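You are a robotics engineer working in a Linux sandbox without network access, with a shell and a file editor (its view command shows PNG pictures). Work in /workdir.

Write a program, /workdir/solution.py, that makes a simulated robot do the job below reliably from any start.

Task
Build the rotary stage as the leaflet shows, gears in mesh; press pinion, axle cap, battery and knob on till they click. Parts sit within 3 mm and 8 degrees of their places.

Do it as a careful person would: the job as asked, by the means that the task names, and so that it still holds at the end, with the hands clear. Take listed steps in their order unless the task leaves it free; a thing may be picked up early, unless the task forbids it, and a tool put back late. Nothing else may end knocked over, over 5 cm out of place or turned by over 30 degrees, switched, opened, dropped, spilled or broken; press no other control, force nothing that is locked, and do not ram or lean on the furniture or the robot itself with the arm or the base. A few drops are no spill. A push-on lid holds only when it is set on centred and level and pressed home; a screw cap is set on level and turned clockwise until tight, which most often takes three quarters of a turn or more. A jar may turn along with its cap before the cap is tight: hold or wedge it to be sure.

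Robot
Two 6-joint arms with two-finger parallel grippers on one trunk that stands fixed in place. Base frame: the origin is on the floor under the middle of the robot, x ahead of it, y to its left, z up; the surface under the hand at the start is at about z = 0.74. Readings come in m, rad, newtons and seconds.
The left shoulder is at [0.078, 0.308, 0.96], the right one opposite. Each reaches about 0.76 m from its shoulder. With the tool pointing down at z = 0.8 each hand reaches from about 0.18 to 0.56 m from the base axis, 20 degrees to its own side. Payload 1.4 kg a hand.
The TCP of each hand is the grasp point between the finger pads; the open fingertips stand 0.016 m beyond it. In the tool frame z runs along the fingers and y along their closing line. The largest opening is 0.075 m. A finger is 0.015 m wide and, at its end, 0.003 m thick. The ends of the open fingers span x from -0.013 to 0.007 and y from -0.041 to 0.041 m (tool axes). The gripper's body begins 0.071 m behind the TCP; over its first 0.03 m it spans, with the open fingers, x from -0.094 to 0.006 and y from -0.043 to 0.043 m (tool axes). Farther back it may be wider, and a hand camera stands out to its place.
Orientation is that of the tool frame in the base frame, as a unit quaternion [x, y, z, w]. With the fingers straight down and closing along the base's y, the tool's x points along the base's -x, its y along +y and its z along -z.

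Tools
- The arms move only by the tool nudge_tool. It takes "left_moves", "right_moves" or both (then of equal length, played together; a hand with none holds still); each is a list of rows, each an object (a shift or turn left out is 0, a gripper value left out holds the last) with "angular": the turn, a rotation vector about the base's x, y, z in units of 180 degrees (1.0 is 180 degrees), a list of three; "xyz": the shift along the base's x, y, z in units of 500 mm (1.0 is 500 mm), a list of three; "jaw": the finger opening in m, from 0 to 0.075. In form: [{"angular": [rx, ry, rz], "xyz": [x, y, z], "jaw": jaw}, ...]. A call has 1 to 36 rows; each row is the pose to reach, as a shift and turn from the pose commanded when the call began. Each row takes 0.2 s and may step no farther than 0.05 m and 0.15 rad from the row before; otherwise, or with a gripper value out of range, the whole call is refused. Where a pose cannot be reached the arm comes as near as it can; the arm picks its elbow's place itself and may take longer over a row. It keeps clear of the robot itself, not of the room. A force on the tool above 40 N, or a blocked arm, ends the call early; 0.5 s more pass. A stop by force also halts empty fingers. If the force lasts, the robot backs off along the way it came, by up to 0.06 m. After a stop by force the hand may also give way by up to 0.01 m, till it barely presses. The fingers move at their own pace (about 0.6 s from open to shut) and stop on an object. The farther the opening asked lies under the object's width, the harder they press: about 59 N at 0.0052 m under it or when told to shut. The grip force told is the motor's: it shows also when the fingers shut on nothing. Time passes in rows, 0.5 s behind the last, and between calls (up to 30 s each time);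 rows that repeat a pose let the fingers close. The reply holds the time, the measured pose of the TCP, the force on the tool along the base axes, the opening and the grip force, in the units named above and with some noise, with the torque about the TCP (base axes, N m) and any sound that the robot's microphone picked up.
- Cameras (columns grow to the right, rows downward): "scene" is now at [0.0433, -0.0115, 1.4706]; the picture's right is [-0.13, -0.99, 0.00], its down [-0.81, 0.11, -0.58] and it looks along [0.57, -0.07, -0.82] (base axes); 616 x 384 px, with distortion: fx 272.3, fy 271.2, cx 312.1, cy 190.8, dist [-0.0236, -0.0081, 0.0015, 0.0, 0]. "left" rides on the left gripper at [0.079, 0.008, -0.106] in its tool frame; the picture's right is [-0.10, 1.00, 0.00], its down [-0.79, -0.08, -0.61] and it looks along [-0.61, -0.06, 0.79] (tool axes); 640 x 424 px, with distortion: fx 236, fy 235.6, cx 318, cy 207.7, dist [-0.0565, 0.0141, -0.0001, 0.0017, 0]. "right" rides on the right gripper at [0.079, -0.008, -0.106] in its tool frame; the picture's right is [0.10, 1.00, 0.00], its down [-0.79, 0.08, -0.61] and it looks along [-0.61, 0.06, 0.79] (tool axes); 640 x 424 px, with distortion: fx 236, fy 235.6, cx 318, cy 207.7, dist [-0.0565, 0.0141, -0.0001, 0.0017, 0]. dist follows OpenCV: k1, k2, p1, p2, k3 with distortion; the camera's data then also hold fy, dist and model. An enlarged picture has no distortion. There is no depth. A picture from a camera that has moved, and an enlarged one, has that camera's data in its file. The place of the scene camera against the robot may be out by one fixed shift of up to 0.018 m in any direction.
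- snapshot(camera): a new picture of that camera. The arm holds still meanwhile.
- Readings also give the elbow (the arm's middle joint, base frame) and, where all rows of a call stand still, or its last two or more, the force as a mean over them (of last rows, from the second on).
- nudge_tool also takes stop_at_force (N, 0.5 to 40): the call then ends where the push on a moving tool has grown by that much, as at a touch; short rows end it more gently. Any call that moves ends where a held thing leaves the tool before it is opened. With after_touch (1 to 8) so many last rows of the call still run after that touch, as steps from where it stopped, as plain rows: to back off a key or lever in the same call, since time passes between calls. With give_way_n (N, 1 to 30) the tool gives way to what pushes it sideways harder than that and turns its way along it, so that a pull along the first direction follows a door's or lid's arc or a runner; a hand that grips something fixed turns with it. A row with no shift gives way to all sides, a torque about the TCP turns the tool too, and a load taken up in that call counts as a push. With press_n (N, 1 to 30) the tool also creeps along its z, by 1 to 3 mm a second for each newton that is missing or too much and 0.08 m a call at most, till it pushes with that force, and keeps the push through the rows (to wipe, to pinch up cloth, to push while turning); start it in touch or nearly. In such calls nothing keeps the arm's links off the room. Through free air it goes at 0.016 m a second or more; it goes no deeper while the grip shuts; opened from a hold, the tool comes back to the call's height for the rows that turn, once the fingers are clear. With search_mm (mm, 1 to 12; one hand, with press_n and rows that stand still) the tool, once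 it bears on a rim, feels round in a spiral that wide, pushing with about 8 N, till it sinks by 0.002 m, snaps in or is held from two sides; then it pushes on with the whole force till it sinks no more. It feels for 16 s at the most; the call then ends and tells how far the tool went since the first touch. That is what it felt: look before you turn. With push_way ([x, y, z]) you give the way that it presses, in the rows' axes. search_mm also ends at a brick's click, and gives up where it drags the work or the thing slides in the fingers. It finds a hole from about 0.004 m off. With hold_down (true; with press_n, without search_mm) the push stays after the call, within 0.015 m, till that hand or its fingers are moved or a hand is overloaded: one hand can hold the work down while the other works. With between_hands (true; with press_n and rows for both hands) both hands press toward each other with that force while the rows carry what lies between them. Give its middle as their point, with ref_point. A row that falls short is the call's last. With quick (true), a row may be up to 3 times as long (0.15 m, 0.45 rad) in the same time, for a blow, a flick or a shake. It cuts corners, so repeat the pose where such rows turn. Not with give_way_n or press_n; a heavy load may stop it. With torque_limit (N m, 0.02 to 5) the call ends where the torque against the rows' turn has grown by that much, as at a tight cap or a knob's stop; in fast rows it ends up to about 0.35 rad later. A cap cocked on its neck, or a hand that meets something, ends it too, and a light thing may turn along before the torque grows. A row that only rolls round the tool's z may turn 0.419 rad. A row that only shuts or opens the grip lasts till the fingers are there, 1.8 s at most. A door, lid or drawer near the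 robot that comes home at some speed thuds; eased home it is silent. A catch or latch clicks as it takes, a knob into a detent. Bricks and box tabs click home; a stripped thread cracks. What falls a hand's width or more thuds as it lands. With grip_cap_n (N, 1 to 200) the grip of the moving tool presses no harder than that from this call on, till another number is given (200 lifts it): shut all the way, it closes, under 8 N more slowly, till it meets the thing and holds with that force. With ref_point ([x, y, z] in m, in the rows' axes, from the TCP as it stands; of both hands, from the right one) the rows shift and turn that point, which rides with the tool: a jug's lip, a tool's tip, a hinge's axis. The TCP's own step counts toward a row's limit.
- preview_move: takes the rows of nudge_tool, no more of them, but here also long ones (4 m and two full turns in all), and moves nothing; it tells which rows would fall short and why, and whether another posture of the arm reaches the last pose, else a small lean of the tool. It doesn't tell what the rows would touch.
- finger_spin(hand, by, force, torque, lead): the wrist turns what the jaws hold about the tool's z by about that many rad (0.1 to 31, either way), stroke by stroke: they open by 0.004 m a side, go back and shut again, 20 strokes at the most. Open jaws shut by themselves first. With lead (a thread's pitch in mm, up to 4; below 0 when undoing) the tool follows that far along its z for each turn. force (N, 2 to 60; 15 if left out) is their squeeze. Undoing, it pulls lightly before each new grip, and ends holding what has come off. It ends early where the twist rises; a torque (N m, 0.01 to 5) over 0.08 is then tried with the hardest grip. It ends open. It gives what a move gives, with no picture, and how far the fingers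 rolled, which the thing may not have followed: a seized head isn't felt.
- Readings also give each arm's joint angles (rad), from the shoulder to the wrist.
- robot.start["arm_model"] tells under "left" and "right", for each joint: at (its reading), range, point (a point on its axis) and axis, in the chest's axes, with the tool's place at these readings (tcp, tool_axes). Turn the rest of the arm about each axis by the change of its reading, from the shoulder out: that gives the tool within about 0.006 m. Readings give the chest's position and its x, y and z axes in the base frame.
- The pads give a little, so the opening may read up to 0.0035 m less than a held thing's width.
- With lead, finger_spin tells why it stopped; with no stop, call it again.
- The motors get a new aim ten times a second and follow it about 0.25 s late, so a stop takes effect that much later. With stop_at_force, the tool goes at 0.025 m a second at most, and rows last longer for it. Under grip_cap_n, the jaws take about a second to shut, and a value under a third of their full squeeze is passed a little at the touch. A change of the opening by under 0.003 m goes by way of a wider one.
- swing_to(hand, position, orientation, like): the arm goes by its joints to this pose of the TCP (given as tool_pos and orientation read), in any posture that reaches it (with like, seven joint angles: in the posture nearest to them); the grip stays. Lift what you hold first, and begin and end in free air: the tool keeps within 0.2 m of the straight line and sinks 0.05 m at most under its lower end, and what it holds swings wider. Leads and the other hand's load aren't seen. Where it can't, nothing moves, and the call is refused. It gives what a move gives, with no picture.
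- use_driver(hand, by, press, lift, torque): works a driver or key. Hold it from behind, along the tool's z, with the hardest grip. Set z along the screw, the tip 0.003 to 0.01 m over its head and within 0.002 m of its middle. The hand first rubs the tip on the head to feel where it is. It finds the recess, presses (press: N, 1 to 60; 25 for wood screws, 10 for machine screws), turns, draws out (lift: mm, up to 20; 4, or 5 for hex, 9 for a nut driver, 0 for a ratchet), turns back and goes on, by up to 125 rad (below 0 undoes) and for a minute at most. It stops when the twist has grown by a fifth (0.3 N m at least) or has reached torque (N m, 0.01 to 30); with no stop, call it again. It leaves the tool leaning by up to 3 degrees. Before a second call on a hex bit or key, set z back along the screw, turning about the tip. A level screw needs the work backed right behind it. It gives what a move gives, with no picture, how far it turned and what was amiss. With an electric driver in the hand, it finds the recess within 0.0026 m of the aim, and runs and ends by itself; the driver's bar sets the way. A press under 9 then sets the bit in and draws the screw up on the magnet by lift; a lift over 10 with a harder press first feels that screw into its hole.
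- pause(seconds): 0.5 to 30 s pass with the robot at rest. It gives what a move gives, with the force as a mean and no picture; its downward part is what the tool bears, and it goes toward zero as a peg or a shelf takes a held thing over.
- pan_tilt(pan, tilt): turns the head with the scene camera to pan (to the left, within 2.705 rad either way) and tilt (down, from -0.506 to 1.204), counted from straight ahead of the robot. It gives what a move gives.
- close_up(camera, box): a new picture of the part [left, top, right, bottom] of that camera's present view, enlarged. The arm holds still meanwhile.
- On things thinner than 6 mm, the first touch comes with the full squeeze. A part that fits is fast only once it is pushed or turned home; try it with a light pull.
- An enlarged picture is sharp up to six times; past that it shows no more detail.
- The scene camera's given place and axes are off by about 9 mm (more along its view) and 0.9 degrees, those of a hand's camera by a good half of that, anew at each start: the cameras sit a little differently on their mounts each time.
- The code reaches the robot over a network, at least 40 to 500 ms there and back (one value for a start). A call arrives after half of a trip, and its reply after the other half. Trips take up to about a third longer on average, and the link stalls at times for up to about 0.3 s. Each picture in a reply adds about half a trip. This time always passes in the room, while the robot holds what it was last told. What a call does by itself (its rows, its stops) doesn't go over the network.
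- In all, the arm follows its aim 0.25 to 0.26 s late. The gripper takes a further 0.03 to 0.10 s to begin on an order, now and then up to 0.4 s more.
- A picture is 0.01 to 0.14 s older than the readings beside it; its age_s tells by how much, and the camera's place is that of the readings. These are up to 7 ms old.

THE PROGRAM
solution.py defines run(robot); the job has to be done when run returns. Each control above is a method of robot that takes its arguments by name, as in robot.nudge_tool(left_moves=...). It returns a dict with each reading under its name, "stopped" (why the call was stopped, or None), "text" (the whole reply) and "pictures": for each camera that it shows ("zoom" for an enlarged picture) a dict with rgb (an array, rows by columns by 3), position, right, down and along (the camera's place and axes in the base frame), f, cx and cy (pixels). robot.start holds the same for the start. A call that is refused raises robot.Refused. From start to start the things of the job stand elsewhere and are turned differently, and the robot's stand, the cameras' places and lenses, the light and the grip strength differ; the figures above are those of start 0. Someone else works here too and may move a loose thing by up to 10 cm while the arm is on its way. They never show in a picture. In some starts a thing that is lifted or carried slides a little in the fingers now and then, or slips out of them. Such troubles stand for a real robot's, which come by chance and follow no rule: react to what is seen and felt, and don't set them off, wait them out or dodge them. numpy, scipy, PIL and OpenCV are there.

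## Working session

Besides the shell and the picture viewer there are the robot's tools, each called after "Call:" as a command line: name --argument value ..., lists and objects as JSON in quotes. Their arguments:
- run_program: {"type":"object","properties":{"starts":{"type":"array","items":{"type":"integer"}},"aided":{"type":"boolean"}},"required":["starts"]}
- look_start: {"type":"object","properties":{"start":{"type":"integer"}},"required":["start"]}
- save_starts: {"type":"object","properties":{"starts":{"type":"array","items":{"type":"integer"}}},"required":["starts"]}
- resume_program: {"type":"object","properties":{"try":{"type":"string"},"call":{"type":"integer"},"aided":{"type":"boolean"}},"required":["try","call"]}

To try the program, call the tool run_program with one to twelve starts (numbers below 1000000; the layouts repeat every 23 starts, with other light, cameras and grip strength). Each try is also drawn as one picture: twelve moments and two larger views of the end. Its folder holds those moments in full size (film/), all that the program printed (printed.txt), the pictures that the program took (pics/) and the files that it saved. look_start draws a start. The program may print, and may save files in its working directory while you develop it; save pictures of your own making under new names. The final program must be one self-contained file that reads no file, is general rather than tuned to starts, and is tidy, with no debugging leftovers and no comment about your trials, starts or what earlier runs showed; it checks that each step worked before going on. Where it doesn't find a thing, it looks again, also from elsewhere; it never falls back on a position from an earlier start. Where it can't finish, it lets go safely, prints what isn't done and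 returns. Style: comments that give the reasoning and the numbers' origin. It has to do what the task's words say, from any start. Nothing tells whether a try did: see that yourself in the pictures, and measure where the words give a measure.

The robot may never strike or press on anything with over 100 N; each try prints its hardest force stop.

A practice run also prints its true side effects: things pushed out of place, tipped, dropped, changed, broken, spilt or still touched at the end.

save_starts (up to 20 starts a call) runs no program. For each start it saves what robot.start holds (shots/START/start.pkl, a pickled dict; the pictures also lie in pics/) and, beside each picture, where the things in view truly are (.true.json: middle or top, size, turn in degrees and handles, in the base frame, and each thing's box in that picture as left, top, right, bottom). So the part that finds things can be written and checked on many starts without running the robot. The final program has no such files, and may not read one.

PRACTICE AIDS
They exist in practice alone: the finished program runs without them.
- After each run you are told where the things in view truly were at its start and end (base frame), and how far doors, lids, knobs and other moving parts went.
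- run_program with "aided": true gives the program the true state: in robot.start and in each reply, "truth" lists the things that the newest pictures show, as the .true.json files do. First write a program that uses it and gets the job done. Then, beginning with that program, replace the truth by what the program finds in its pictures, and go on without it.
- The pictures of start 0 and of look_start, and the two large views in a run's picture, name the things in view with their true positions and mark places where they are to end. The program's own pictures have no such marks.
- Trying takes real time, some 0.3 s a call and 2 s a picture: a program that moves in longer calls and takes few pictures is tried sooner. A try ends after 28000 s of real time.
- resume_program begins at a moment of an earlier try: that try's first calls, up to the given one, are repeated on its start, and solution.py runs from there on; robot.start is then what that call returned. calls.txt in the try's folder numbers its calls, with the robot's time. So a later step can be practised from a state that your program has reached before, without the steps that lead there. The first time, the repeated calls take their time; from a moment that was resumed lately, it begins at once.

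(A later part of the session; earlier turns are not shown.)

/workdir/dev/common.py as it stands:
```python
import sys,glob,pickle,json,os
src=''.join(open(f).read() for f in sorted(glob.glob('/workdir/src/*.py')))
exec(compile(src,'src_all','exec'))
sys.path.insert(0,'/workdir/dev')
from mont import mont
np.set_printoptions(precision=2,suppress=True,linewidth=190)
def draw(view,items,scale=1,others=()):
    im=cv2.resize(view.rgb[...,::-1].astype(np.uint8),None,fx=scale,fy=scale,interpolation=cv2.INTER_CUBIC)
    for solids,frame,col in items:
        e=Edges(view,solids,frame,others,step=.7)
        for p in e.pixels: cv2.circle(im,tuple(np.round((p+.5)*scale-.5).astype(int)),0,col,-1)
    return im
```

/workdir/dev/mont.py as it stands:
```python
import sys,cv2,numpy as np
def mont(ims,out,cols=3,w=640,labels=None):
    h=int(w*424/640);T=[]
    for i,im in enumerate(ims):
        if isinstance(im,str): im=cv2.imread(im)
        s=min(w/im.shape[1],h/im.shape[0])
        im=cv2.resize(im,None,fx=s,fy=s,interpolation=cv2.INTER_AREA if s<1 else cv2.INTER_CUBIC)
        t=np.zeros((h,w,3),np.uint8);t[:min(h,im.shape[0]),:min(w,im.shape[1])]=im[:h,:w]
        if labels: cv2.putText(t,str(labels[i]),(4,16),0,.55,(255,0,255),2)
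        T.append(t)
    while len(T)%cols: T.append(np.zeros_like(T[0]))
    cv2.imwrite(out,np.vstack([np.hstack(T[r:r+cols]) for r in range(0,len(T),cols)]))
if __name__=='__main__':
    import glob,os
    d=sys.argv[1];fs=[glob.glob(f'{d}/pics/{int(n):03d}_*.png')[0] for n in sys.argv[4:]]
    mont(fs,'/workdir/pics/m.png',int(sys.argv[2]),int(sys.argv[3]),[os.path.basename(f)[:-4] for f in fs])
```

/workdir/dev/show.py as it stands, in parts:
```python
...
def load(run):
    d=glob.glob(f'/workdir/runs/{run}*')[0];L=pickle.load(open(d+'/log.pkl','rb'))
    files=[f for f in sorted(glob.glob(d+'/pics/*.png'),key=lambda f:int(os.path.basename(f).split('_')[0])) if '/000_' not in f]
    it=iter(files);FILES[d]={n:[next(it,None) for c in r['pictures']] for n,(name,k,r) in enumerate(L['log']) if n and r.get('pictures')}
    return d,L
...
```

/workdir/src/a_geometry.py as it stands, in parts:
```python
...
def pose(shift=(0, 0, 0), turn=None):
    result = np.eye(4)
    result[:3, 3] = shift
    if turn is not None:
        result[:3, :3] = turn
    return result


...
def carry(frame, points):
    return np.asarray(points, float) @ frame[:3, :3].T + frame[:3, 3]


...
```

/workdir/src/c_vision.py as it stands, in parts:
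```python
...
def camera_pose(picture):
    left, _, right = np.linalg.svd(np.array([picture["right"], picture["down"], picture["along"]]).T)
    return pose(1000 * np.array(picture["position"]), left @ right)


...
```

View /workdir/pics/m.png

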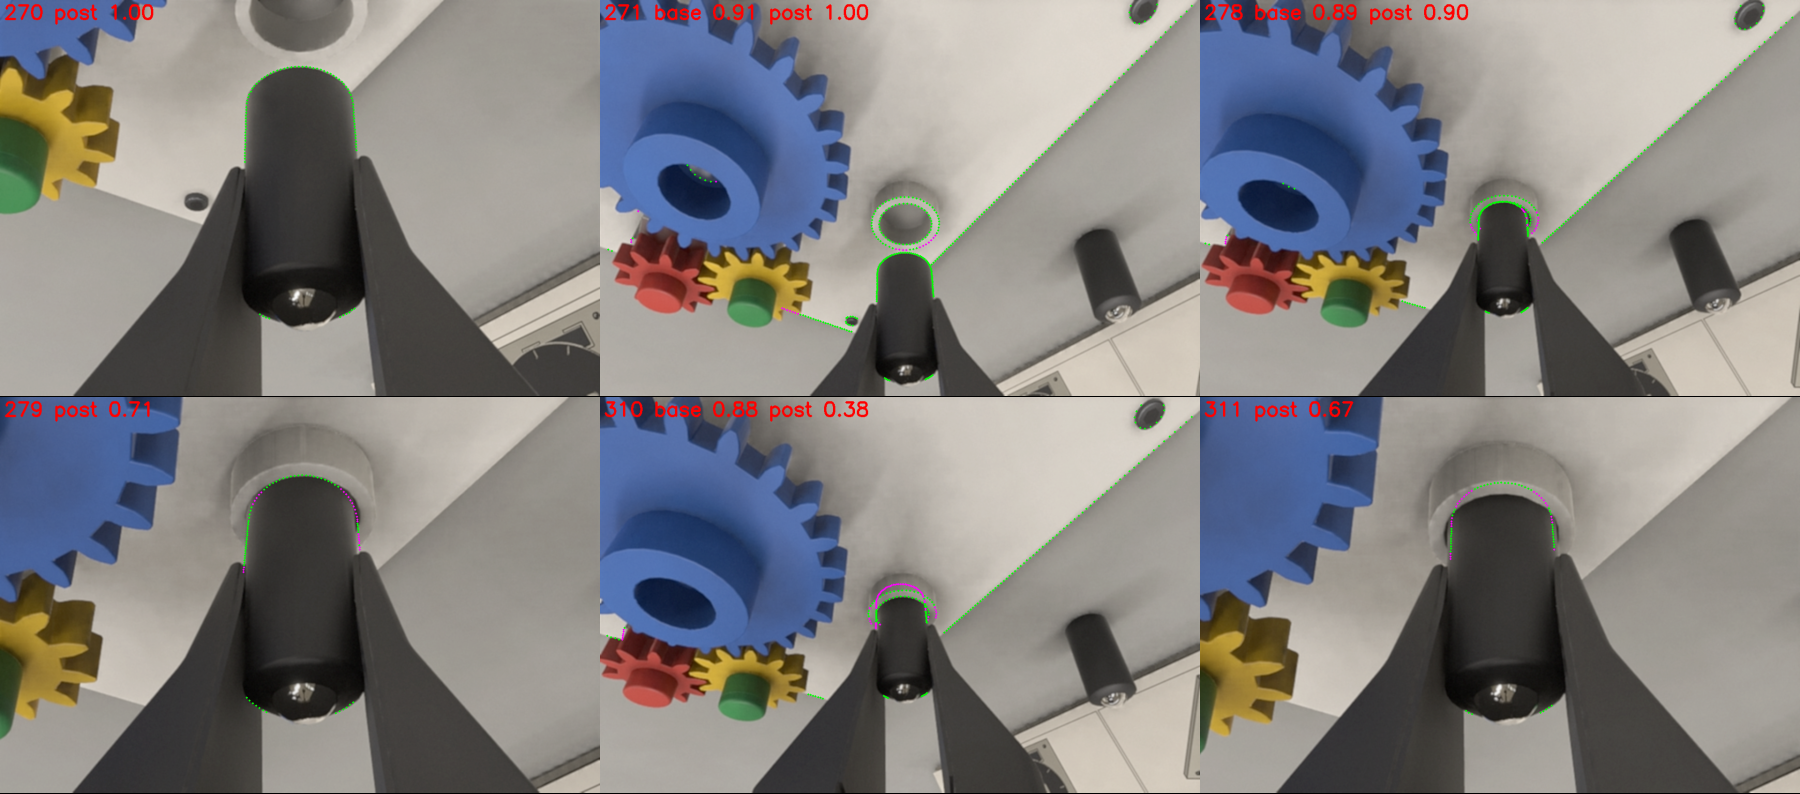

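```bash
cd /workdir; awk -F'[][]' '$2<255' runs/010_start47/notes.txt | grep -v "  load" | cut -c1-190
```

```text
[4] base [0.46, 0.46, 0.47, 0.97]
[8]   survey platter [-252.6   15.1    8.7] yaw -2 lean 0
[8]   survey gear [204.4 134.1 -12.1] yaw -2 lean 0
[8]   survey battery [ 234.7 -122.1  -11.9] yaw -3 lean 1
[8]   survey idler [344.5 -49.2 -12. ] yaw -6 lean 0
[8]   survey pinion [364.3  79.1 -12.1] yaw -8 lean 0
[8]   survey post [-344.2 -156.1  -12.4] yaw 0 lean 0
[8]   survey post [-169.6 -163.   -12.3] yaw 0 lean 0
[8]   survey post [-20.2 165.6 -12.4] yaw 0 lean 0
[8]   survey knob [ -49.  -142.   -12.1] yaw 0 lean 0
[8]   survey bush [ 36.3 134.3 -12.4] yaw 0 lean 1
[8]   survey cap [ 90.9 187.8 -12.2] yaw 0 lean 0
[8]   survey motor [-108.  -157.6  -12.1] yaw -41 lean 1
[16] left taught [ 8.3 -6.6 -7.4 -1.3 -0.2  0.9 -2.3  2.4 -3.2  0.  -0.2  0.2  0.1  0.   0.  -0.2 -0.6  0. ] mount [-3.   3.4 -0.5]
[18]   locate bush 0.97 moved [6.4 0.3 1.8] yaw -0.0
[18] bush left tilt 33 cost 1.1 goal [0. 0. 0.] angles [-21.4  66.7  40.9  42.4 -11.7 -11.4]
[20]   locate bush 0.99 moved [ 1.3 -0.8  1.5] yaw -0.0
[20]   miss [  1.3  -1.3 -16.6] push 1.9
[22]   locate bush 0.98 moved [-0.9 -0.2  0.2] yaw 0.0
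[22]   miss [-1.4 -0.3 -0.4] push 1.0
[23]   gripped 15.8 55.9
[28]   at [ 0.1  3.8 63. ] turn [1.4 0.  0.2] F [-2.2 -0.3  0.9] w 15.7 
[28]       truth-est [-1.1 -0.8 -0. ] tilt 1 yaw -155.0
[31]   at [-0.2  0.5 43.9] turn [-0.1  0.3 -0.1] F [ 1.9 -0.4  0.2] w 15.7 
[31]       truth-est [-0.8 -0.5  0.1] tilt 0 yaw -155.0
[34]   at [-0.1  0.4 40. ] turn [0.  0.3 0. ] F [-0.1  1.   1. ] w 15.7 
[34]       truth-est [-0.9 -0.4  0. ] tilt 0 yaw -155.0
[37]   at [ 1.7 -0.1 28.9] turn [ 0.  -0.1  0.2] F [0.8 1.5 1.8] w 15.7 
[37]       truth-est [-1.7  0.1  0.1] tilt 0 yaw -155.0
[40]   at [ 1.7 -0.2 -0.3] turn [ 0.  -0.1  0.2] F [1.  0.9 7.1] w 15.7 
[40]       truth-est [-1.7  0.2  0.3] tilt 0 yaw -155.0
[44]   inspect bush 0.68 95.0 [ 0.7 -0.1 -0.1] [1.  0.4 0. ]
[44]       truth-est [0. 0. 0.] tilt 0 yaw -158.0
[54]   locate motor 0.82 moved [-1.1  1.1 -2.4] yaw -40.5
[54] motor left tilt 27 cost 0.3 goal [62.5 -2.2  0. ] angles [-15.8  12.7 136.8   7.7 -13.2 -17.8]
[56]   locate motor 0.87 moved [-0.  -0.1  0.8] yaw -40.4
[56]   miss [  0.2   0.2 -22.8] push 1.0
[58]   locate motor 0.92 moved [-0.   0.2  0.4] yaw -40.6
[58]   miss [-2.2 -1.4 -0.1] push 1.8
[60]   locate motor 0.89 moved [-0.8  0.3 -0. ] yaw -40.4
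[60]   miss [-0.7  0.9  0.3] push 0.5
[61]   gripped 34.9 55.7
[65]   at [ 0.2 -1.4 33.2] turn [-1.   0.5  0.6] F [-0.3  0.3  0.7] w 34.9 
[65]       truth-est [ 0.3  0.6 -1.2] tilt 1 yaw 0.0
[67]   at [ 0.8 -0.2 20.2] turn [-0.2  0.1  0.2] F [ 0.5 -0.6  0.4] w 34.9 
[67]       truth-est [-0.3  0.5 -0.2] tilt 0 yaw 0.0
[69]   at [ 0.7  0.4 14.7] turn [ 0.   0.1 -0.2] F [-0.1  0.   1. ] w 34.9 
[69]       truth-est [-0.3 -0.2 -0.7] tilt 1 yaw -1.0
[71]   at [ 0.8  2.3 11.1] turn [ 0.8 -0.1 -0.2] F [-1.4 -1.3 10.8] w 34.9 
[71]       truth-est [-0.3 -0.1 -1.1] tilt 1 yaw -1.0
[73]   at [ 0.6  4.8 10.8] turn [ 5.   1.2 -0.4] F [0.  2.3 8.3] w 34.9 the left tool went since the first touch: [0.0003, -0.0004, -0.0006]
[73]       truth-est [ 0.9 -1.6 -1.8] tilt 6 yaw -1.0
[76]   at [  4.3 -17.5  24.5] turn [-3.5 -1.  -1.2] F [-3.6  2.   0. ] w 34.9 
[76]       truth-est [ 0.1  0.7 -1.5] tilt 3 yaw -1.0
[78]   at [ 1.1 -2.1 18.4] turn [-0.7 -0.2 -0. ] F [-3.3  1.2  0.8] w 34.9 
[78]       truth-est [ 0.3  0.3 -0.4] tilt 0 yaw 0.0
[80]   at [ 1.3  1.2 15.7] turn [-0.1 -0.3  0.1] F [-0.1 -0.2  0.9] w 34.9 
[80]       truth-est [ 0.2  0.  -0.7] tilt 1 yaw 0.0
[82]   at [-1.1  0.4 13.7] turn [-0.1  0.1 -0.2] F [ 0.2 -0.9  0.4] w 34.9 
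[82]       truth-est [ 0.6 -0.2 -0.7] tilt 0 yaw 0.0
[84]   at [-0.5  0.   5.1] turn [ 0.3 -0.1 -0.3] F [-0.1  0.1  0. ] w 34.9 
[84]       truth-est [-0.   0.2 -1.1] tilt 1 yaw -1.0
[86]   at [-0.5  0.1  0.6] turn [ 0.4  0.  -0.3] F [-1.1  1.1  8.6] w 34.9 
[86]       truth-est [-0.   0.1 -0.6] tilt 1 yaw -1.0
[90]   inspect motor 0.89 194.0 [-0.4  0.3  0.3] [ 1.  -0.  -0.5]
[90]       truth-est [-0.5  0.2  0. ] tilt 0 yaw -1.0
[105] right taught [ 7.9 -9.4 -3.6 -0.8 -0.1  0.1 -0.4  0.2 -1.1  0.   0.1  0.2  0.2  0.   0.  -0.2 -0.5 -0.1] mount [-3.7 -5.9  3.4]
[108]   locate pinion 0.97 moved [  5.2 -11.3   0.1] yaw -7.0
[108] pinion right tilt 20 cost 0.1 goal [62.5 -2.2 24. ] angles [   6.2   61.1   46.1   76.5  -19.7 -102. ]
[110]   locate pinion 0.93 moved [ 1.4 -0.1  0.6] yaw -7.2
[110]   miss [  1.9   0.8 -11.8] push 0.4
[112]   locate pinion 0.91 moved [ 0.3  0.1 -0.5] yaw -7.3
[112]   miss [-1.4 -0.9 -1. ] push 1.4
[113]   gripped 13.4 41.4
[118]   at [ 0.5  2.2 34.9] turn [ 1.5 -0.1 -0.9] F [-4.3 -3.1  1. ] w 13.4 
[118]       truth-est [ 0.  -0.  -1.9] tilt 2 yaw -37.0
[120]   at [-2.2  0.4 19.8] turn [-0.1 -0.1  0.2] F [-2.6 -1.   0.9] w 13.4 
[120]       truth-est [-0.3 -0.2 -0.8] tilt 0 yaw -36.0
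[122]   at [-0.7  0.6 13.1] turn [-0.  -0.1  0.1] F [-0.5 -0.7  0.5] w 13.4 
[122]       truth-est [ 0.1  0.6 -1.1] tilt 0 yaw -36.0
[124]   at [-0.5  0.1  2.8] turn [-0.1  0.   0.2] F [0.8 1.2 1.3] w 13.4 
[124]       truth-est [-0.1  0.1 -0.8] tilt 0 yaw -36.0
[125]    !! nudge_tool heard: snap
[126]   at [-0.3  0.2  0.9] turn [-0.   0.1  0.2] F [3.  1.2 7.8] w 13.4 heard: snap
[126]       truth-est [-0.2  0.  -0.9] tilt 0 yaw -36.0
[130]   inspect pinion 0.91 273.0 [-0.2  0.2  0.7] [-0.   0.1  0.2]
[130]       truth-est [-0.5  0.2  0. ] tilt 0 yaw -36.0
[139]   locate idler 0.99 moved [ 4.7 -5.9  1.9] yaw -5.5
[139] idler right tilt 27 cost 0.3 goal [46.9 27.1 23.8] angles [ 14.7  33.5 101.8  38.8 -26.7 -77. ]
[141]   locate idler 0.99 moved [-0.  -0.   0.3] yaw -5.5
[141]   miss [ -0.    0.4 -12.2] push 1.5
[143]   locate idler 0.97 moved [ 0.1 -0.1 -0.1] yaw -5.6
[143]   miss [-0.5 -0.8 -0.2] push 0.8
[144]   gripped 39.7 55.6
[145]   mate off 0.2
[149]   at [ 0.2  2.9 42.3] turn [ 1.2  0.3 -0.1] F [-0.2 -0.5  1.1] w 39.7 
[149]       truth-est [-0.2  0.  -1.1] tilt 1 yaw -150.0
[151]   at [-0.6  1.2 26.8] turn [-0.1 -0.1 -0. ] F [-3.7 -3.6 -0.8] w 39.7 
[151]       truth-est [-0.3 -0.3 -0.6] tilt 0 yaw -150.0
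[153]   at [ 1.  -0.9 21. ] turn [-0.4 -0.3 -0. ] F [2.1 2.  1.1] w 39.7 
[153]       truth-est [ 0.1 -0.2 -0.8] tilt 1 yaw -150.0
[155]   at [-0.3  0.5 14. ] turn [0.1 0.1 0. ] F [-0.8 -0.5  0.7] w 39.7 
[155]       truth-est [ 0.4 -0.6 -0.8] tilt 0 yaw -150.0
[157]   at [-0.4  0.5  0.7] turn [0.3 0.2 0.2] F [-3.6 -2.5  7.8] w 39.7 
[157]       truth-est [ 0.5 -0.6 -0.5] tilt 0 yaw -150.0
[161]   inspect pinion 0.93 276.0 [-0.3  0.3  0.6] [ 0.  -0.1 -0.1]
[161]       truth-est [-0.5  0.2  0. ] tilt 0 yaw -36.0
[161]   inspect idler 0.91 260.0 [-0.1  0.2  0.7] [-0.  -0.1  0.2]
[161]       truth-est [ 0.1 -0.1  0.2] tilt 0 yaw -150.0
[171]   locate cap 1.00 moved [ 2.7 -2.2  0.3] yaw -0.0
[171] cap right tilt 46 cost 2.2 goal [46.9 27.1 34. ] angles [26.8 74.9 31.4 27.1  2.4  4.1]
[173]   locate cap 1.00 moved [ 0.3 -0.5  0.4] yaw -0.0
[173]   miss [  1.    1.3 -11.3] push 0.3
[175]   locate cap 0.98 moved [ 0.5 -0.4 -0.4] yaw -0.0
[175]   miss [-0.1 -1.  -1.9] push 1.5
[177]   locate cap 0.86 moved [-0.6 -0.2 -0.2] yaw -0.0
[177]   miss [-0.4 -0.1  0.6] push 0.5
[178]   gripped 14.9 41.4
[183]   at [-5.1  0.4 31.7] turn [-0.   0.   0.9] F [-1.   0.6  0.9] w 14.9 
[183]       truth-est [ 0.2  0.5 -0.7] tilt 1 yaw 72.0
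[186]   at [ 0.8 -1.2 16.3] turn [-0.2 -0.2 -0. ] F [-0.1 -0.1  1.5] w 14.9 
[186]       truth-est [ 0.2  1.1 -1.3] tilt 1 yaw 71.0
[189]   at [ 0.7  0.1 11.5] turn [-0.  -0.1 -0.1] F [ 0.2 -0.5  1.3] w 14.9 
[189]       truth-est [ 0.4  0.8 -1.5] tilt 1 yaw 71.0
[191]   at [1.1 3.1 8.6] turn [ 1.8 -0.2 -0.5] F [0.1 3.7 6. ] w 14.9 
[191]       truth-est [ 0.9  0.8 -0.6] tilt 1 yaw 71.0
[194]   at [1.7 5.7 8.6] turn [ 5.6  1.6 -3.4] F [-1.  -3.3  8.5] w 14.9 the right tool went since the first touch: [0.0006, -0.0005, -0.0003]
[194]       truth-est [ 0.4  0.2 -1.6] tilt 5 yaw 68.0
[198]   at [  3.7 -18.1  12.6] turn [-4.9 -1.3  2.2] F [0.4 1.  1.1] w 14.9 
[198]       truth-est [ 0.4  2.  -1.6] tilt 6 yaw 73.0
[201]   at [-1.1 -1.9 16.2] turn [-0.9 -0.   0.7] F [-4.8 -5.3  0. ] w 14.9 
[201]       truth-est [ 0.2  1.8 -1.2] tilt 2 yaw 72.0
[204]   at [ 0.4 -0.5 12.2] turn [-0.2  0.2  0.1] F [-0.2 -0.2  1.1] w 14.9 
[204]       truth-est [ 0.7  1.4 -1.2] tilt 1 yaw 71.0
[207]   at [-0.2 -0.7  2.4] turn [-0.   0.1  0.1] F [-1.2  0.3  3.7] w 14.9 
[207]       truth-est [ 0.2  1.6 -1.4] tilt 1 yaw 71.0
[210]   at [-0.3 -0.4  2.3] turn [ 0.6 -0.   0. ] F [-2.8 -0.2  7.7] w 14.9 
[210]       truth-est [ 0.4  1.3 -1.3] tilt 0 yaw 71.0
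[211]    !! nudge_tool heard: snap
[213]   at [-0.4 -1.1  1.2] turn [ 0.9 -0.5  0. ] F [-9.1 -3.7 13.1] w 14.9 heard: snap
[213]       truth-est [ 0.5  1.  -1.2] tilt 0 yaw 71.0
[218]   inspect pinion 0.87 247.0 [-0.3  0.2  0.7] [ 0.3 -0.2  0.1]
[218]       truth-est [-0.5  0.2  0. ] tilt 0 yaw -36.0
[218]   inspect idler 0.94 222.0 [-0.2  0.1  0.9] [ 0.3 -0.3 -0.1]
[218]       truth-est [ 0.1 -0.1  0.2] tilt 0 yaw -150.0
[218]   inspect cap 1.00 69.0 [0.  0.1 0.8] [ 0.1  0.1 -0. ]
[218]       truth-est [ 0.1 -0.1  0. ] tilt 0 yaw 72.0
[228]   locate gear 0.95 moved [ 1.9 -0.6 -1.7] yaw -1.6
[228] gear right tilt 27 cost 0.3 goal [ 0.  0. 24.] angles [20.2 63.9 43.1 45.6 -3.3 -4.2]
[230]   locate gear 0.98 moved [ 0.8  0.5 -0. ] yaw -1.7
[230]   miss [ -0.3   0.2 -15.1] push 0.3
[232]   locate gear 0.97 moved [-0.8 -0.2 -0.2] yaw -1.6
[232]   miss [-0.1 -0.  -0.1] push 0.8
[233]   gripped 29.8 54.7
[234]   mate off -0.1
[237]   at [ 2.3  1.7 38.3] turn [ 0.5 -0.  -0.5] F [-6.1 -6.1 -1.3] w 29.8 
[237]       truth-est [-0.3  0.3 -1.3] tilt 0 yaw -60.0
[239]   at [ 0.7  0.7 22.1] turn [-0.3 -0.1 -0.2] F [1.2 1.4 0.2] w 29.8 
[239]       truth-est [ 0.3  0.3 -1.1] tilt 0 yaw -60.0
[241]   at [-0.4  1.8 16.3] turn [ 0.1  0.1 -0.1] F [ 0.8  0.5 -0.2] w 29.8 
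[241]       truth-est [ 0.4  0.2 -0.3] tilt 0 yaw -60.0
[243]   at [-0.5  1.  15.5] turn [ 0.   0.1 -0.1] F [1.5 0.7 1. ] w 29.8 
[243]       truth-est [-0.5 -0.  -0.5] tilt 0 yaw -60.0
[245]   at [-0.3 -0.3  7. ] turn [ 0.  0. -0.] F [0.6 0.1 0.7] w 29.8 
[245]       truth-est [ 0.3  0.3 -1. ] tilt 0 yaw -60.0
[247]   at [-0.5 -0.   0.6] turn [ 0.1  0.  -0. ] F [1.  1.5 7.9] w 29.8 
[247]       truth-est [ 0.5  0.  -0.6] tilt 0 yaw -60.0
[251]   inspect pinion 0.96 304.0 [-0.3  0.4  0.6] [-0.1 -0.1 -0. ]
[251]       truth-est [-0.5  0.2  0. ] tilt 0 yaw -36.0
[251]   inspect idler 0.95 228.0 [-0.2  0.3  0.7] [-0.3  0.   0.3]
[251]       truth-est [ 0.1 -0.1  0.2] tilt 0 yaw -150.0
[251]   inspect gear 0.96 706.0 [-0.5  0.1  0.3] [-0.  -0.  -0.1]
[251]       truth-est [0. 0. 0.] tilt 0 yaw -60.0
```

```bash
cd /workdir; cat > dev/t3.py <<'E'
import pickle,numpy as np
L=pickle.load(open('/workdir/runs/010_start54/log.pkl','rb'))
for n,(name,k,r) in enumerate(L['log']):
    if 60<=n<=90 and name=='nudge_tool':
        t=[l for l in r['text'].split('\n') if l and not l.startswith(('t:','left','right','chest','head pan','truth'))]
        rows=k.get('left_moves') or k.get('right_moves')
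        print(n,'L' if 'left_moves' in k else 'R',np.round(np.array(rows[-1]['xyz'])*500,1),r['left_tool_pos'],r['right_tool_pos'],np.round(np.degrees(r['left_joint angles'])),t)
E
python3 dev/t3.py; awk -F'[][]' '$2>50 && $2<100' runs/010_start54/notes.txt | cut -c1-190
```

```text
61 L [ 0.4 -1.2 -1.7] [0.6249, 0.1328, 0.7772] [0.2256, -0.536, 0.9997] [ 19.  61.   0.  64.  20. 102.  11.] []
63 L [0. 0. 0.] [0.625, 0.1322, 0.7773] [0.2256, -0.536, 0.9997] [ 19.  61.   0.  63.  20. 102.  11.] []
64 L [ 0.1 -0.1 25.1] [0.6246, 0.1319, 0.7963] [0.2257, -0.536, 0.9997] [ 19.  60.   0.  62.  24. 102.  11.] []
65 L [-263.8 -129.3   81.2] [0.3599, 0.0042, 0.8807] [0.2257, -0.536, 0.9997] [ 42.  19.   0. 109.  24.  75. -35.] []
66 L [-53.1  -1.8 -88.3] [0.3062, 0.0022, 0.7919] [0.2257, -0.536, 0.9997] [ 46.  24.   0. 127.   1.  70. -43.] []
68 L [  1.3  -3.2 -16. ] [0.308, -0.0018, 0.7784] [0.2257, -0.536, 0.9997] [ 47.  26.   0. 127.  -3.  70. -43.] []
69 L [-0.   0.  -2.5] [0.3086, -0.0018, 0.7757] [0.2257, -0.536, 0.9997] [ 46.  27.   0. 127.  -3.  70. -43.] []
70 L [-0.   0.  -2.5] [0.3085, -0.0023, 0.7749] [0.2257, -0.5361, 0.9997] [ 46.  27.   0. 127.  -3.  70. -43.] []
71 L [0. 0. 0.] [0.3082, -0.0025, 0.7728] [0.2257, -0.536, 0.9997] [ 47.  28.   0. 127.  -4.  70. -43.] []
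72 L [ 0.2 -0.2 34.2] [0.3103, -0.0024, 0.8053] [0.2257, -0.536, 0.9997] [ 46.  22.   0. 125.   3.  70. -43.] []
73 L [ 97.7 375.7 126.1] [0.408, 0.372, 0.9323] [0.2257, -0.536, 0.9997] [-13.   9.   0. 106.  45.  82. -24.] []
74 L [-198.3  192.6   74.7] [0.2091, 0.5651, 1.0077] [0.2257, -0.5361, 0.9997] [-59.   4.   0.  93.  69.  91.  -8.] []
80 L [ 100.9 -565.4 -182.4] [0.3097, -0.0001, 0.8251] [0.2257, -0.5361, 0.9997] [ 56.  24.   0. 114.  23. 114.  47.] []
82 L [  0.7  -0.2 -22.5] [0.3097, -0.0007, 0.8083] [0.2258, -0.5361, 0.9997] [ 56.  26.   0. 115.  19. 114.  47.] []
84 L [ -0.2  -0.4 -30. ] [0.3094, -0.0004, 0.8069] [0.2258, -0.5361, 0.9997] [ 56.  26.   0. 115.  19. 114.  47.] []
86 L [  0.1  -0.8 -28.3] [0.3097, -0.0014, 0.8071] [0.2258, -0.5361, 0.9997] [ 56.  27.   0. 115.  19. 114.  47.] []
88 L [ -0.5  -0.2 -28.5] [0.3097, -0.0015, 0.8072] [0.2258, -0.5361, 0.9997] [ 56.  27.   0. 115.  19. 114.  47.] []
90 L [ -0.5   0.  -28.6] [0.3084, -0.0019, 0.8068] [0.2258, -0.5361, 0.9997] [ 56.  26.   0. 115.  19. 114.  47.] []
[56]   locate motor 0.92 moved [0.8 1.5 4.3] yaw -91.1
[56] motor left tilt 33 cost 2.8 goal [ 180. -165.  -12.] angles [-18.9  60.8  49.8  34.4  11.6  10.8]
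[58]   locate motor 0.89 moved [ 1.6 -0.  -0.3] yaw -91.0
[58]   miss [  1.8  -1.4 -24.2] push 0.6
[60]   locate motor 0.92 moved [ 0.8 -0.2 -0.8] yaw -91.3
[60]   miss [ 1.2  0.3 -1.6] push 1.2
[62]   locate motor 0.94 moved [-1.2  0.6  0.1] yaw -91.2
[62]   miss [ 0.9 -0.1  0.7] push 1.5
[63]   gripped 25.1 50.1
[67]   load 0.91 slid [ 0.9 -0.2 -2.2] turn [ 0.5  0.1 -0.3]
[79]   survey motor [ 178.8 -154.6  -12. ] yaw -1 lean 0
[81]   locate motor 0.93 moved [0.1 0.6 3. ] yaw -0.6
[81] motor left tilt 27 cost 0.3 goal [62.5 -2.2  0. ] angles [-55.7  30.7 103.1  26.7  23.9  47.5]
[83]   locate motor 0.94 moved [ 0.9 -0.8  0.2] yaw -0.8
[83]   miss [  0.5  -0.  -29.7] push 1.0
[85]   locate motor 0.93 moved [ 0.2 -0.   0.2] yaw -0.8
[85]   miss [  1.    0.2 -28.1] push 0.6
[87]   locate motor 0.92 moved [ 0.3 -0.3  0. ] yaw -0.9
[87]   miss [  0.3  -0.4 -28.4] push 1.1
[89]   locate motor 0.93 moved [-0.1  0.1 -0. ] yaw -0.9
[89]   miss [  0.2  -0.3 -28.4] push 1.2
[91]   gripped 28.1 0.0
[91] TROUBLE the motor is not in the fingers as it should be 
```

```bash
cd /workdir/dev; cat > t3.py <<'E'
from common import *
L=pickle.load(open('/workdir/runs/010_start54/log.pkl','rb'))
for n in (66,71,80,82,84):
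    r=L['log'][n][2]
    T=pose(1000*np.array(r['left_tool_pos']),Rotation.from_quat(r['left_orientation']).as_matrix())
    print(n,T[:3,3],'cam',carry(T,(79,8,-106)),'z axis',T[:3,2],'body',carry(T,[(-94,0,-71),(-44,0,-166),(-44,0,-240)]).tolist())
print(L['log'][84][2]['text'][:900])
# deck edge from the scene picture
S=pickle.load(open('/workdir/shots/0/start.pkl','rb'));p=S['pictures']['scene']
C=camera_pose(p)
for z in (800,830,860,890):
  out=[]
  for px in ((137,333),(300,308),(475,282),(130,380)):
    u=cv2.undistortPoints(np.array([[px]],float),np.array([[p['f'],0,p['cx']],[0,p.get('fy',p['f']),p['cy']],[0,0,1]]),np.array(p['dist']))[0,0]
    ray=C[:3,:3]@np.r_[u,1];out.append(C[:3,3]+ray*(z-C[2,3])/ray[2])
  print(z,np.array(out)[:,:2].round(0).tolist())
E
python3 t3.py
```

```text
66 [306.2   2.2 791.9] cam [315.35 126.65 836.27] z axis [ 0.06 -0.56 -0.83] body [[293.0450434956505, -35.536806319368075, 902.7146225377463], [292.147293270673, 59.145625437456246, 953.3054434556545], [287.7468053194681, 100.73094690530947, 1014.3570342965704]]
71 [308.2  -2.5 772.8] cam [317.14 122.13 816.72] z axis [ 0.07 -0.57 -0.82] body [[293.3588589698756, -39.67824049557877, 883.5904281360844], [292.0586241694559, 55.24094819403506, 933.7268122096218], [286.9338921916371, 97.12383174301843, 994.5179397512115]]
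80 [309.7  -0.1 825.1] cam [188.95  15.76 877.16] z axis [ 0.5  -0.03 -0.86] body [[355.1705031769809, -4.083426099443404, 933.6981844108934], [264.40764775411344, 1.6638894166634999, 990.742662144027], [227.29983040101757, 3.686297282216307, 1054.7342221946667]]
82 [309.7  -0.7 808.3] cam [188.79  15.58 859.84] z axis [ 0.51 -0.03 -0.86] body [[354.67595523091563, -4.957434243906247, 917.0935554374684], [263.68594361232954, 1.0943180010027405, 973.743304602101], [226.3048950174179, 3.205173923529488, 1037.5727765818942]]
84 [309.4  -0.4 806.9] cam [188.49  15.55 858.55] z axis [ 0.5  -0.02 -0.86] body [[354.42225587160675, -5.027485332219975, 915.6592885951892], [263.44718060996394, 0.7033167061869366, 972.3663744763647], [226.08818407189963, 2.5255733768555717, 1036.2176450846705]]
t: 150.5
left_tool_pos: [0.3094, -0.0004, 0.8069]
left_orientation: [0.036, 0.965, -0.003, 0.262]
left_ft_force: [-0.9, 2.1, 0.6]
left_wrist_torque: [0.0, 0.07, -0.02]
left_grip_width: 0.0502
left_finger_force: 0.1
left_joint angles: [0.974, 0.461, 0.0, 2.007, 0.335, 1.984, 0.827]
left_elbow: [0.1369, 0.1862, 1.197]
left hand out of reach, approached as far as the arm can: row 2 (row 2: the arm would meet the robot's body; short by 0.008 m and 0.0 rad)
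right_tool_pos: [0.2258, -0.5361, 0.9997]
right_orientation: [0.458, 0.885, -0.04, 0.076]
right_ft_force: [0.3, 0.3, 1.2]
right_wrist_torque: [0.04, 0.02, 0.02]
right_grip_width: 0.0749
right_finger_force: 0.1
right_joint angles: [-0.958, 0.072, 0.0, 1.656, 1.239, 1.571, -0.002]
right_elbow: [0.082, -0.3319, 1.223]
left joints allow a turn about the tool's z of: [2.967, -1.222]
chest position: [-0.0, -0.0001, 0.96]
chest axes: [[1.0, 0.0, 
800 [[176.0, 365.0], [185.0, -2.0], [188.0, -434.0], [86.0, 361.0]]
830 [[170.0, 349.0], [179.0, -2.0], [181.0, -416.0], [84.0, 345.0]]
860 [[164.0, 332.0], [172.0, -3.0], [175.0, -397.0], [82.0, 328.0]]
890 [[158.0, 315.0], [166.0, -3.0], [168.0, -378.0], [80.0, 311.0]]
```

```bash
cd /workdir; grep -h -E "TROUBLE|!!|survey|not found" runs/010_start50/notes.txt | tail -n +13 | cut -c1-250; echo; grep -h -E "TROUBLE|survey|not found" runs/010_start52/notes.txt | tail -n +13| cut -c1-200; echo;  grep -h -E "TROUBLE|survey|not found" runs/010_start47/notes.txt | tail -n +13| cut -c1-200; python3 - <<'E'
import pickle
L=pickle.load(open('/workdir/runs/010_start54/log.pkl','rb'))
print({k:v for k,v in L['log'][84][2].items() if k not in('text','truth')}.keys())
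r=L['log'][84][2]
print([ (k,r[k]) for k in r if 'reach' in k or 'short' in k or 'allow' in k])
E
```

```text
[124]    !! nudge_tool the right tool went since the first touch: [0.0005, 0.0001, -0.0007] / heard: snap / stopped in row 3 (right hand): it sank and bears again, or is held from two sides; the commanded pose is now the measured one
[162]    !! nudge_tool stopped in row 6 (right hand): the force on the tool changed by as much as was asked; the commanded pose now lies on the row's line, as far along as the tool got
[198]    !! nudge_tool heard: snap
[273] TROUBLE the right camera doesn't show the post in the fingers 
[317] TROUBLE the right camera doesn't show the post in the fingers 
[433] TROUBLE the post doesn't go into its seat the right tool went since the first touch: [0.0002, 0.0, 0.0]
[484] TROUBLE the right camera doesn't show the post in the fingers 
[486]    !! nudge_tool stops so far: 1, the hardest at 40 N / stopped in row 7 (right hand): the force on the tool passed its limit at 40 N (the readings are from after the stop); the commanded pose is now the measured one
[494]   survey post [-324.3 -131.9  -12.5] yaw 0 lean 0
[580] TROUBLE the post doesn't go into its seat stops so far: 1, the hardest at 40 N
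[606]    !! nudge_tool stops so far: 1, the hardest at 40 N / stopped in row 9 (left hand): the held thing left the tool; the commanded pose is now the measured one
[606] TROUBLE the left arm was stopped on its way: stopped in row 9 (left hand): the held thing left the tool; the commanded pose is now the measured one stops so far: 1, the hardest at 40 N / stopped in row 9 (left hand): the held thing left the too
[614]   survey post [-337.6 -115.4  -12. ] yaw 0 lean 0

[370] TROUBLE the post doesn't go into its seat 
[467] TROUBLE the post doesn't go into its seat 
[563] TROUBLE the post doesn't go into its seat 
[651] TROUBLE the post doesn't go into its seat 
[747] TROUBLE the post doesn't go into its seat 

[346] TROUBLE the post doesn't go into its seat 
[360]   survey post [-352.4 -154.2  -12.4] yaw 0 lean 0
[449] TROUBLE the post doesn't go into its seat the left tool went since the first touch: [0.0002, -0.0002, -0.0003]
[559] TROUBLE the post doesn't go into its seat 
[670] TROUBLE the post doesn't go into its seat 
[713] TROUBLE the left camera doesn't find the base 
dict_keys(['stopped', 't', 'left_tool_pos', 'left_orientation', 'left_ft_force', 'left_wrist_torque', 'left_grip_width', 'left_finger_force', 'left_joint angles', 'left_elbow', 'left hand out of reach, approached as far as the arm can', 'right_tool_pos', 'right_orientation', 'right_ft_force', 'right_wrist_torque', 'right_grip_width', 'right_finger_force', 'right_joint angles', 'right_elbow', "left joints allow a turn about the tool's z of", 'chest position', 'chest axes', 'head pan, tilt', 'pictures'])
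[('left hand out of reach, approached as far as the arm can', "row 2 (row 2: the arm would meet the robot's body; short by 0.008 m and 0.0 rad)"), ("left joints allow a turn about the tool's z of", [2.967, -1.222])]
```

```bash
cd /workdir; awk -F'[][]' '($2>=478 && $2<=496) || ($2>=580 && $2<=630)' runs/010_start50/notes.txt | cut -c1-210; cat > dev/t3.py <<'E'
from common import *
L=pickle.load(open('/workdir/runs/010_start50/log.pkl','rb'))
for n in list(range(481,489))+list(range(600,610)):
    name,k,r=L['log'][n]
    rows=k.get('left_moves') or k.get('right_moves') or [{}]
    s='left' if 'left_moves' in k else 'right'
    print(n,name,s,len(rows),np.round(np.array(rows[-1].get('xyz',[0]))*500,1),r.get(s+'_tool_pos'),r.get(s+'_grip_width'),r.get('t'))
E
cd dev; python3 t3.py
```

```text
[479]   load 0.62 slid [ -4.8   0.1 -10. ] turn [-0.3 19.1  1.8]
[479]   at [ 0.4  0.2 16. ] turn [-19.1   1.5  -1.3] F [-3.5 -2.5  1.2] w 18.6 
[479]       truth-est [ -0.5   1.1 -12. ] tilt 3 yaw 132.0
[482]   load 0.55 slid [  9.3   2.3 -24.9] turn [-1.1 19.5 10.3]
[482]   at [ -2.4 -19.   27.9] turn [-38.3   9.2  -8.6] F [-2.5  0.8 12.1] w 18.6 the right tool went since the first touch: [-0.0001, -0.0001, -0.0001]
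[482]       truth-est [  2.3  20.3 -27.9] tilt 2 yaw 132.0
[484]   load 0.47 slid [ 2.4 -1.  15.2] turn [-0.4 -7.7  0.1]
[484] TROUBLE the right camera doesn't show the post in the fingers 
[486]    !! nudge_tool stops so far: 1, the hardest at 40 N / stopped in row 7 (right hand): the force on the tool passed its limit at 40 N (the readings are from after the stop); the commanded pose is now the 
[494]   survey post [-324.3 -131.9  -12.5] yaw 0 lean 0
[580]   load 0.86 slid [-6.5 -0.1 -0.6] turn [  0.6 -21.1  -0.1]
[580]   at [3.6 5.2 7.5] turn [ 15.7 -14.1  -0.3] F [-5.3  4.7  0. ] w 18.6 stops so far: 1, the hardest at 40 N
[580]       truth-est [-3.7 -3.9 -4.5] tilt 2 yaw -114.0
[580] TROUBLE the post doesn't go into its seat stops so far: 1, the hardest at 40 N
[583]   load 1.00 slid [6.4 0.1 0.6] turn [-0.3 20.2  0.7]
[599]   locate post 0.90 moved [ 0.9 -3.3 -0.5] yaw -0.0
[599] post left tilt 33 cost 0.8 goal [ 6.1 69.7  0. ] angles [ 16.6  27.2 109.   49.7 -34.8 -95.6]
[601]   locate post 0.94 moved [-1.2 -0.3  0.8] yaw -0.0
[601]   miss [ -0.8   0.2 -26.4] push 1.0
[603]   locate post 0.91 moved [0.1 0.1 0.1] yaw -0.0
[603]   miss [-0.3 -0.7 -0.5] push 1.5
[604]   gripped 18.6 55.1
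[606]    !! nudge_tool stops so far: 1, the hardest at 40 N / stopped in row 9 (left hand): the held thing left the tool; the commanded pose is now the measured one
[606] TROUBLE the left arm was stopped on its way: stopped in row 9 (left hand): the held thing left the tool; the commanded pose is now the measured one stops so far: 1, the hardest at 40 N / stopped in row 9 
[614]   survey post [-337.6 -115.4  -12. ] yaw 0 lean 0
[617]   locate post 0.96 moved [ 3.2 -4.3 -1.6] yaw -0.0
[617] post left tilt 33 cost 0.8 goal [ 6.1 69.7  0. ] angles [  12.8   48.9   69.7   71.2  -34.2 -102.9]
[619]   locate post 0.91 moved [-0.6 -0.2  0.1] yaw -0.0
[619]   miss [ -1.3  -0.5 -28.8] push 1.0
[621]   locate post 0.94 moved [-1.4 -0.1  0.4] yaw -0.0
[621]   miss [-1.5  0.4  1.6] push 1.2
[623]   locate post 0.91 moved [-0.6 -0.2  0.6] yaw -0.0
[623]   miss [-1.1 -0.8  2.2] push -0.8
[625]   locate post 0.93 moved [-0.1 -0.2  0. ] yaw -0.0
[625]   miss [-0.6 -0.8  1. ] push -1.2
[626]   gripped 18.6 54.4
[630]   load 0.99 slid [-0.6 -0.3 -1.3] turn [ 0.5 -0.5 -0.4]
481 close_up right 1 [0] None None None
482 close_up right 1 [0] None None None
483 nudge_tool right 9 [14.   2.  12.5] [0.5368, -0.059, 0.7825] 0.0186 873.9
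484 close_up right 1 [0] None None None
485 nudge_tool right 20 [-191.9  295.7  102. ] [0.3566, 0.2321, 0.8893] 0.0186 879.9
486 nudge_tool right 7 [ -37.2   27.8 -110.2] [0.3189, 0.2601, 0.8022] 0.0186 882.2
487 nudge_tool right 2 [0. 0. 0.] [0.3185, 0.26, 0.8026] 0.0258 883.5
488 nudge_tool right 20 [ 232.9 -506.6  131. ] [0.5512, -0.2471, 0.9296] 0.0258 888.4
600 nudge_tool left 4 [ -1.8  -1.5 -33.5] [0.3575, 0.3275, 0.8059] 0.0334 1084.7
601 close_up right 1 [0] None None None
602 nudge_tool left 6 [  0.3   0.8 -26.6] [0.3586, 0.328, 0.7799] 0.0334 1087.5
603 close_up right 1 [0] None None None
604 nudge_tool left 2 [0. 0. 0.] [0.3587, 0.3269, 0.7798] 0.0186 1090.2
605 nudge_tool left 4 [-0.  -0.  25.2] [0.3584, 0.3275, 0.8035] 0.0186 1091.8
606 nudge_tool left 20 [ 186.8 -262.7   76.1] [0.4568, 0.2701, 0.8832] 0.0125 1094.5
607 nudge_tool left 2 [0. 0. 0.] [0.4569, 0.2699, 0.8831] 0.0262 1096.0
608 nudge_tool left 20 [-176.5  245.2  119.5] [0.2812, 0.5145, 1.0013] 0.0262 1100.9
609 nudge_tool left 5 [-38.6  16.1  18.2] [0.243, 0.5311, 1.0205] 0.0262 1102.8
```

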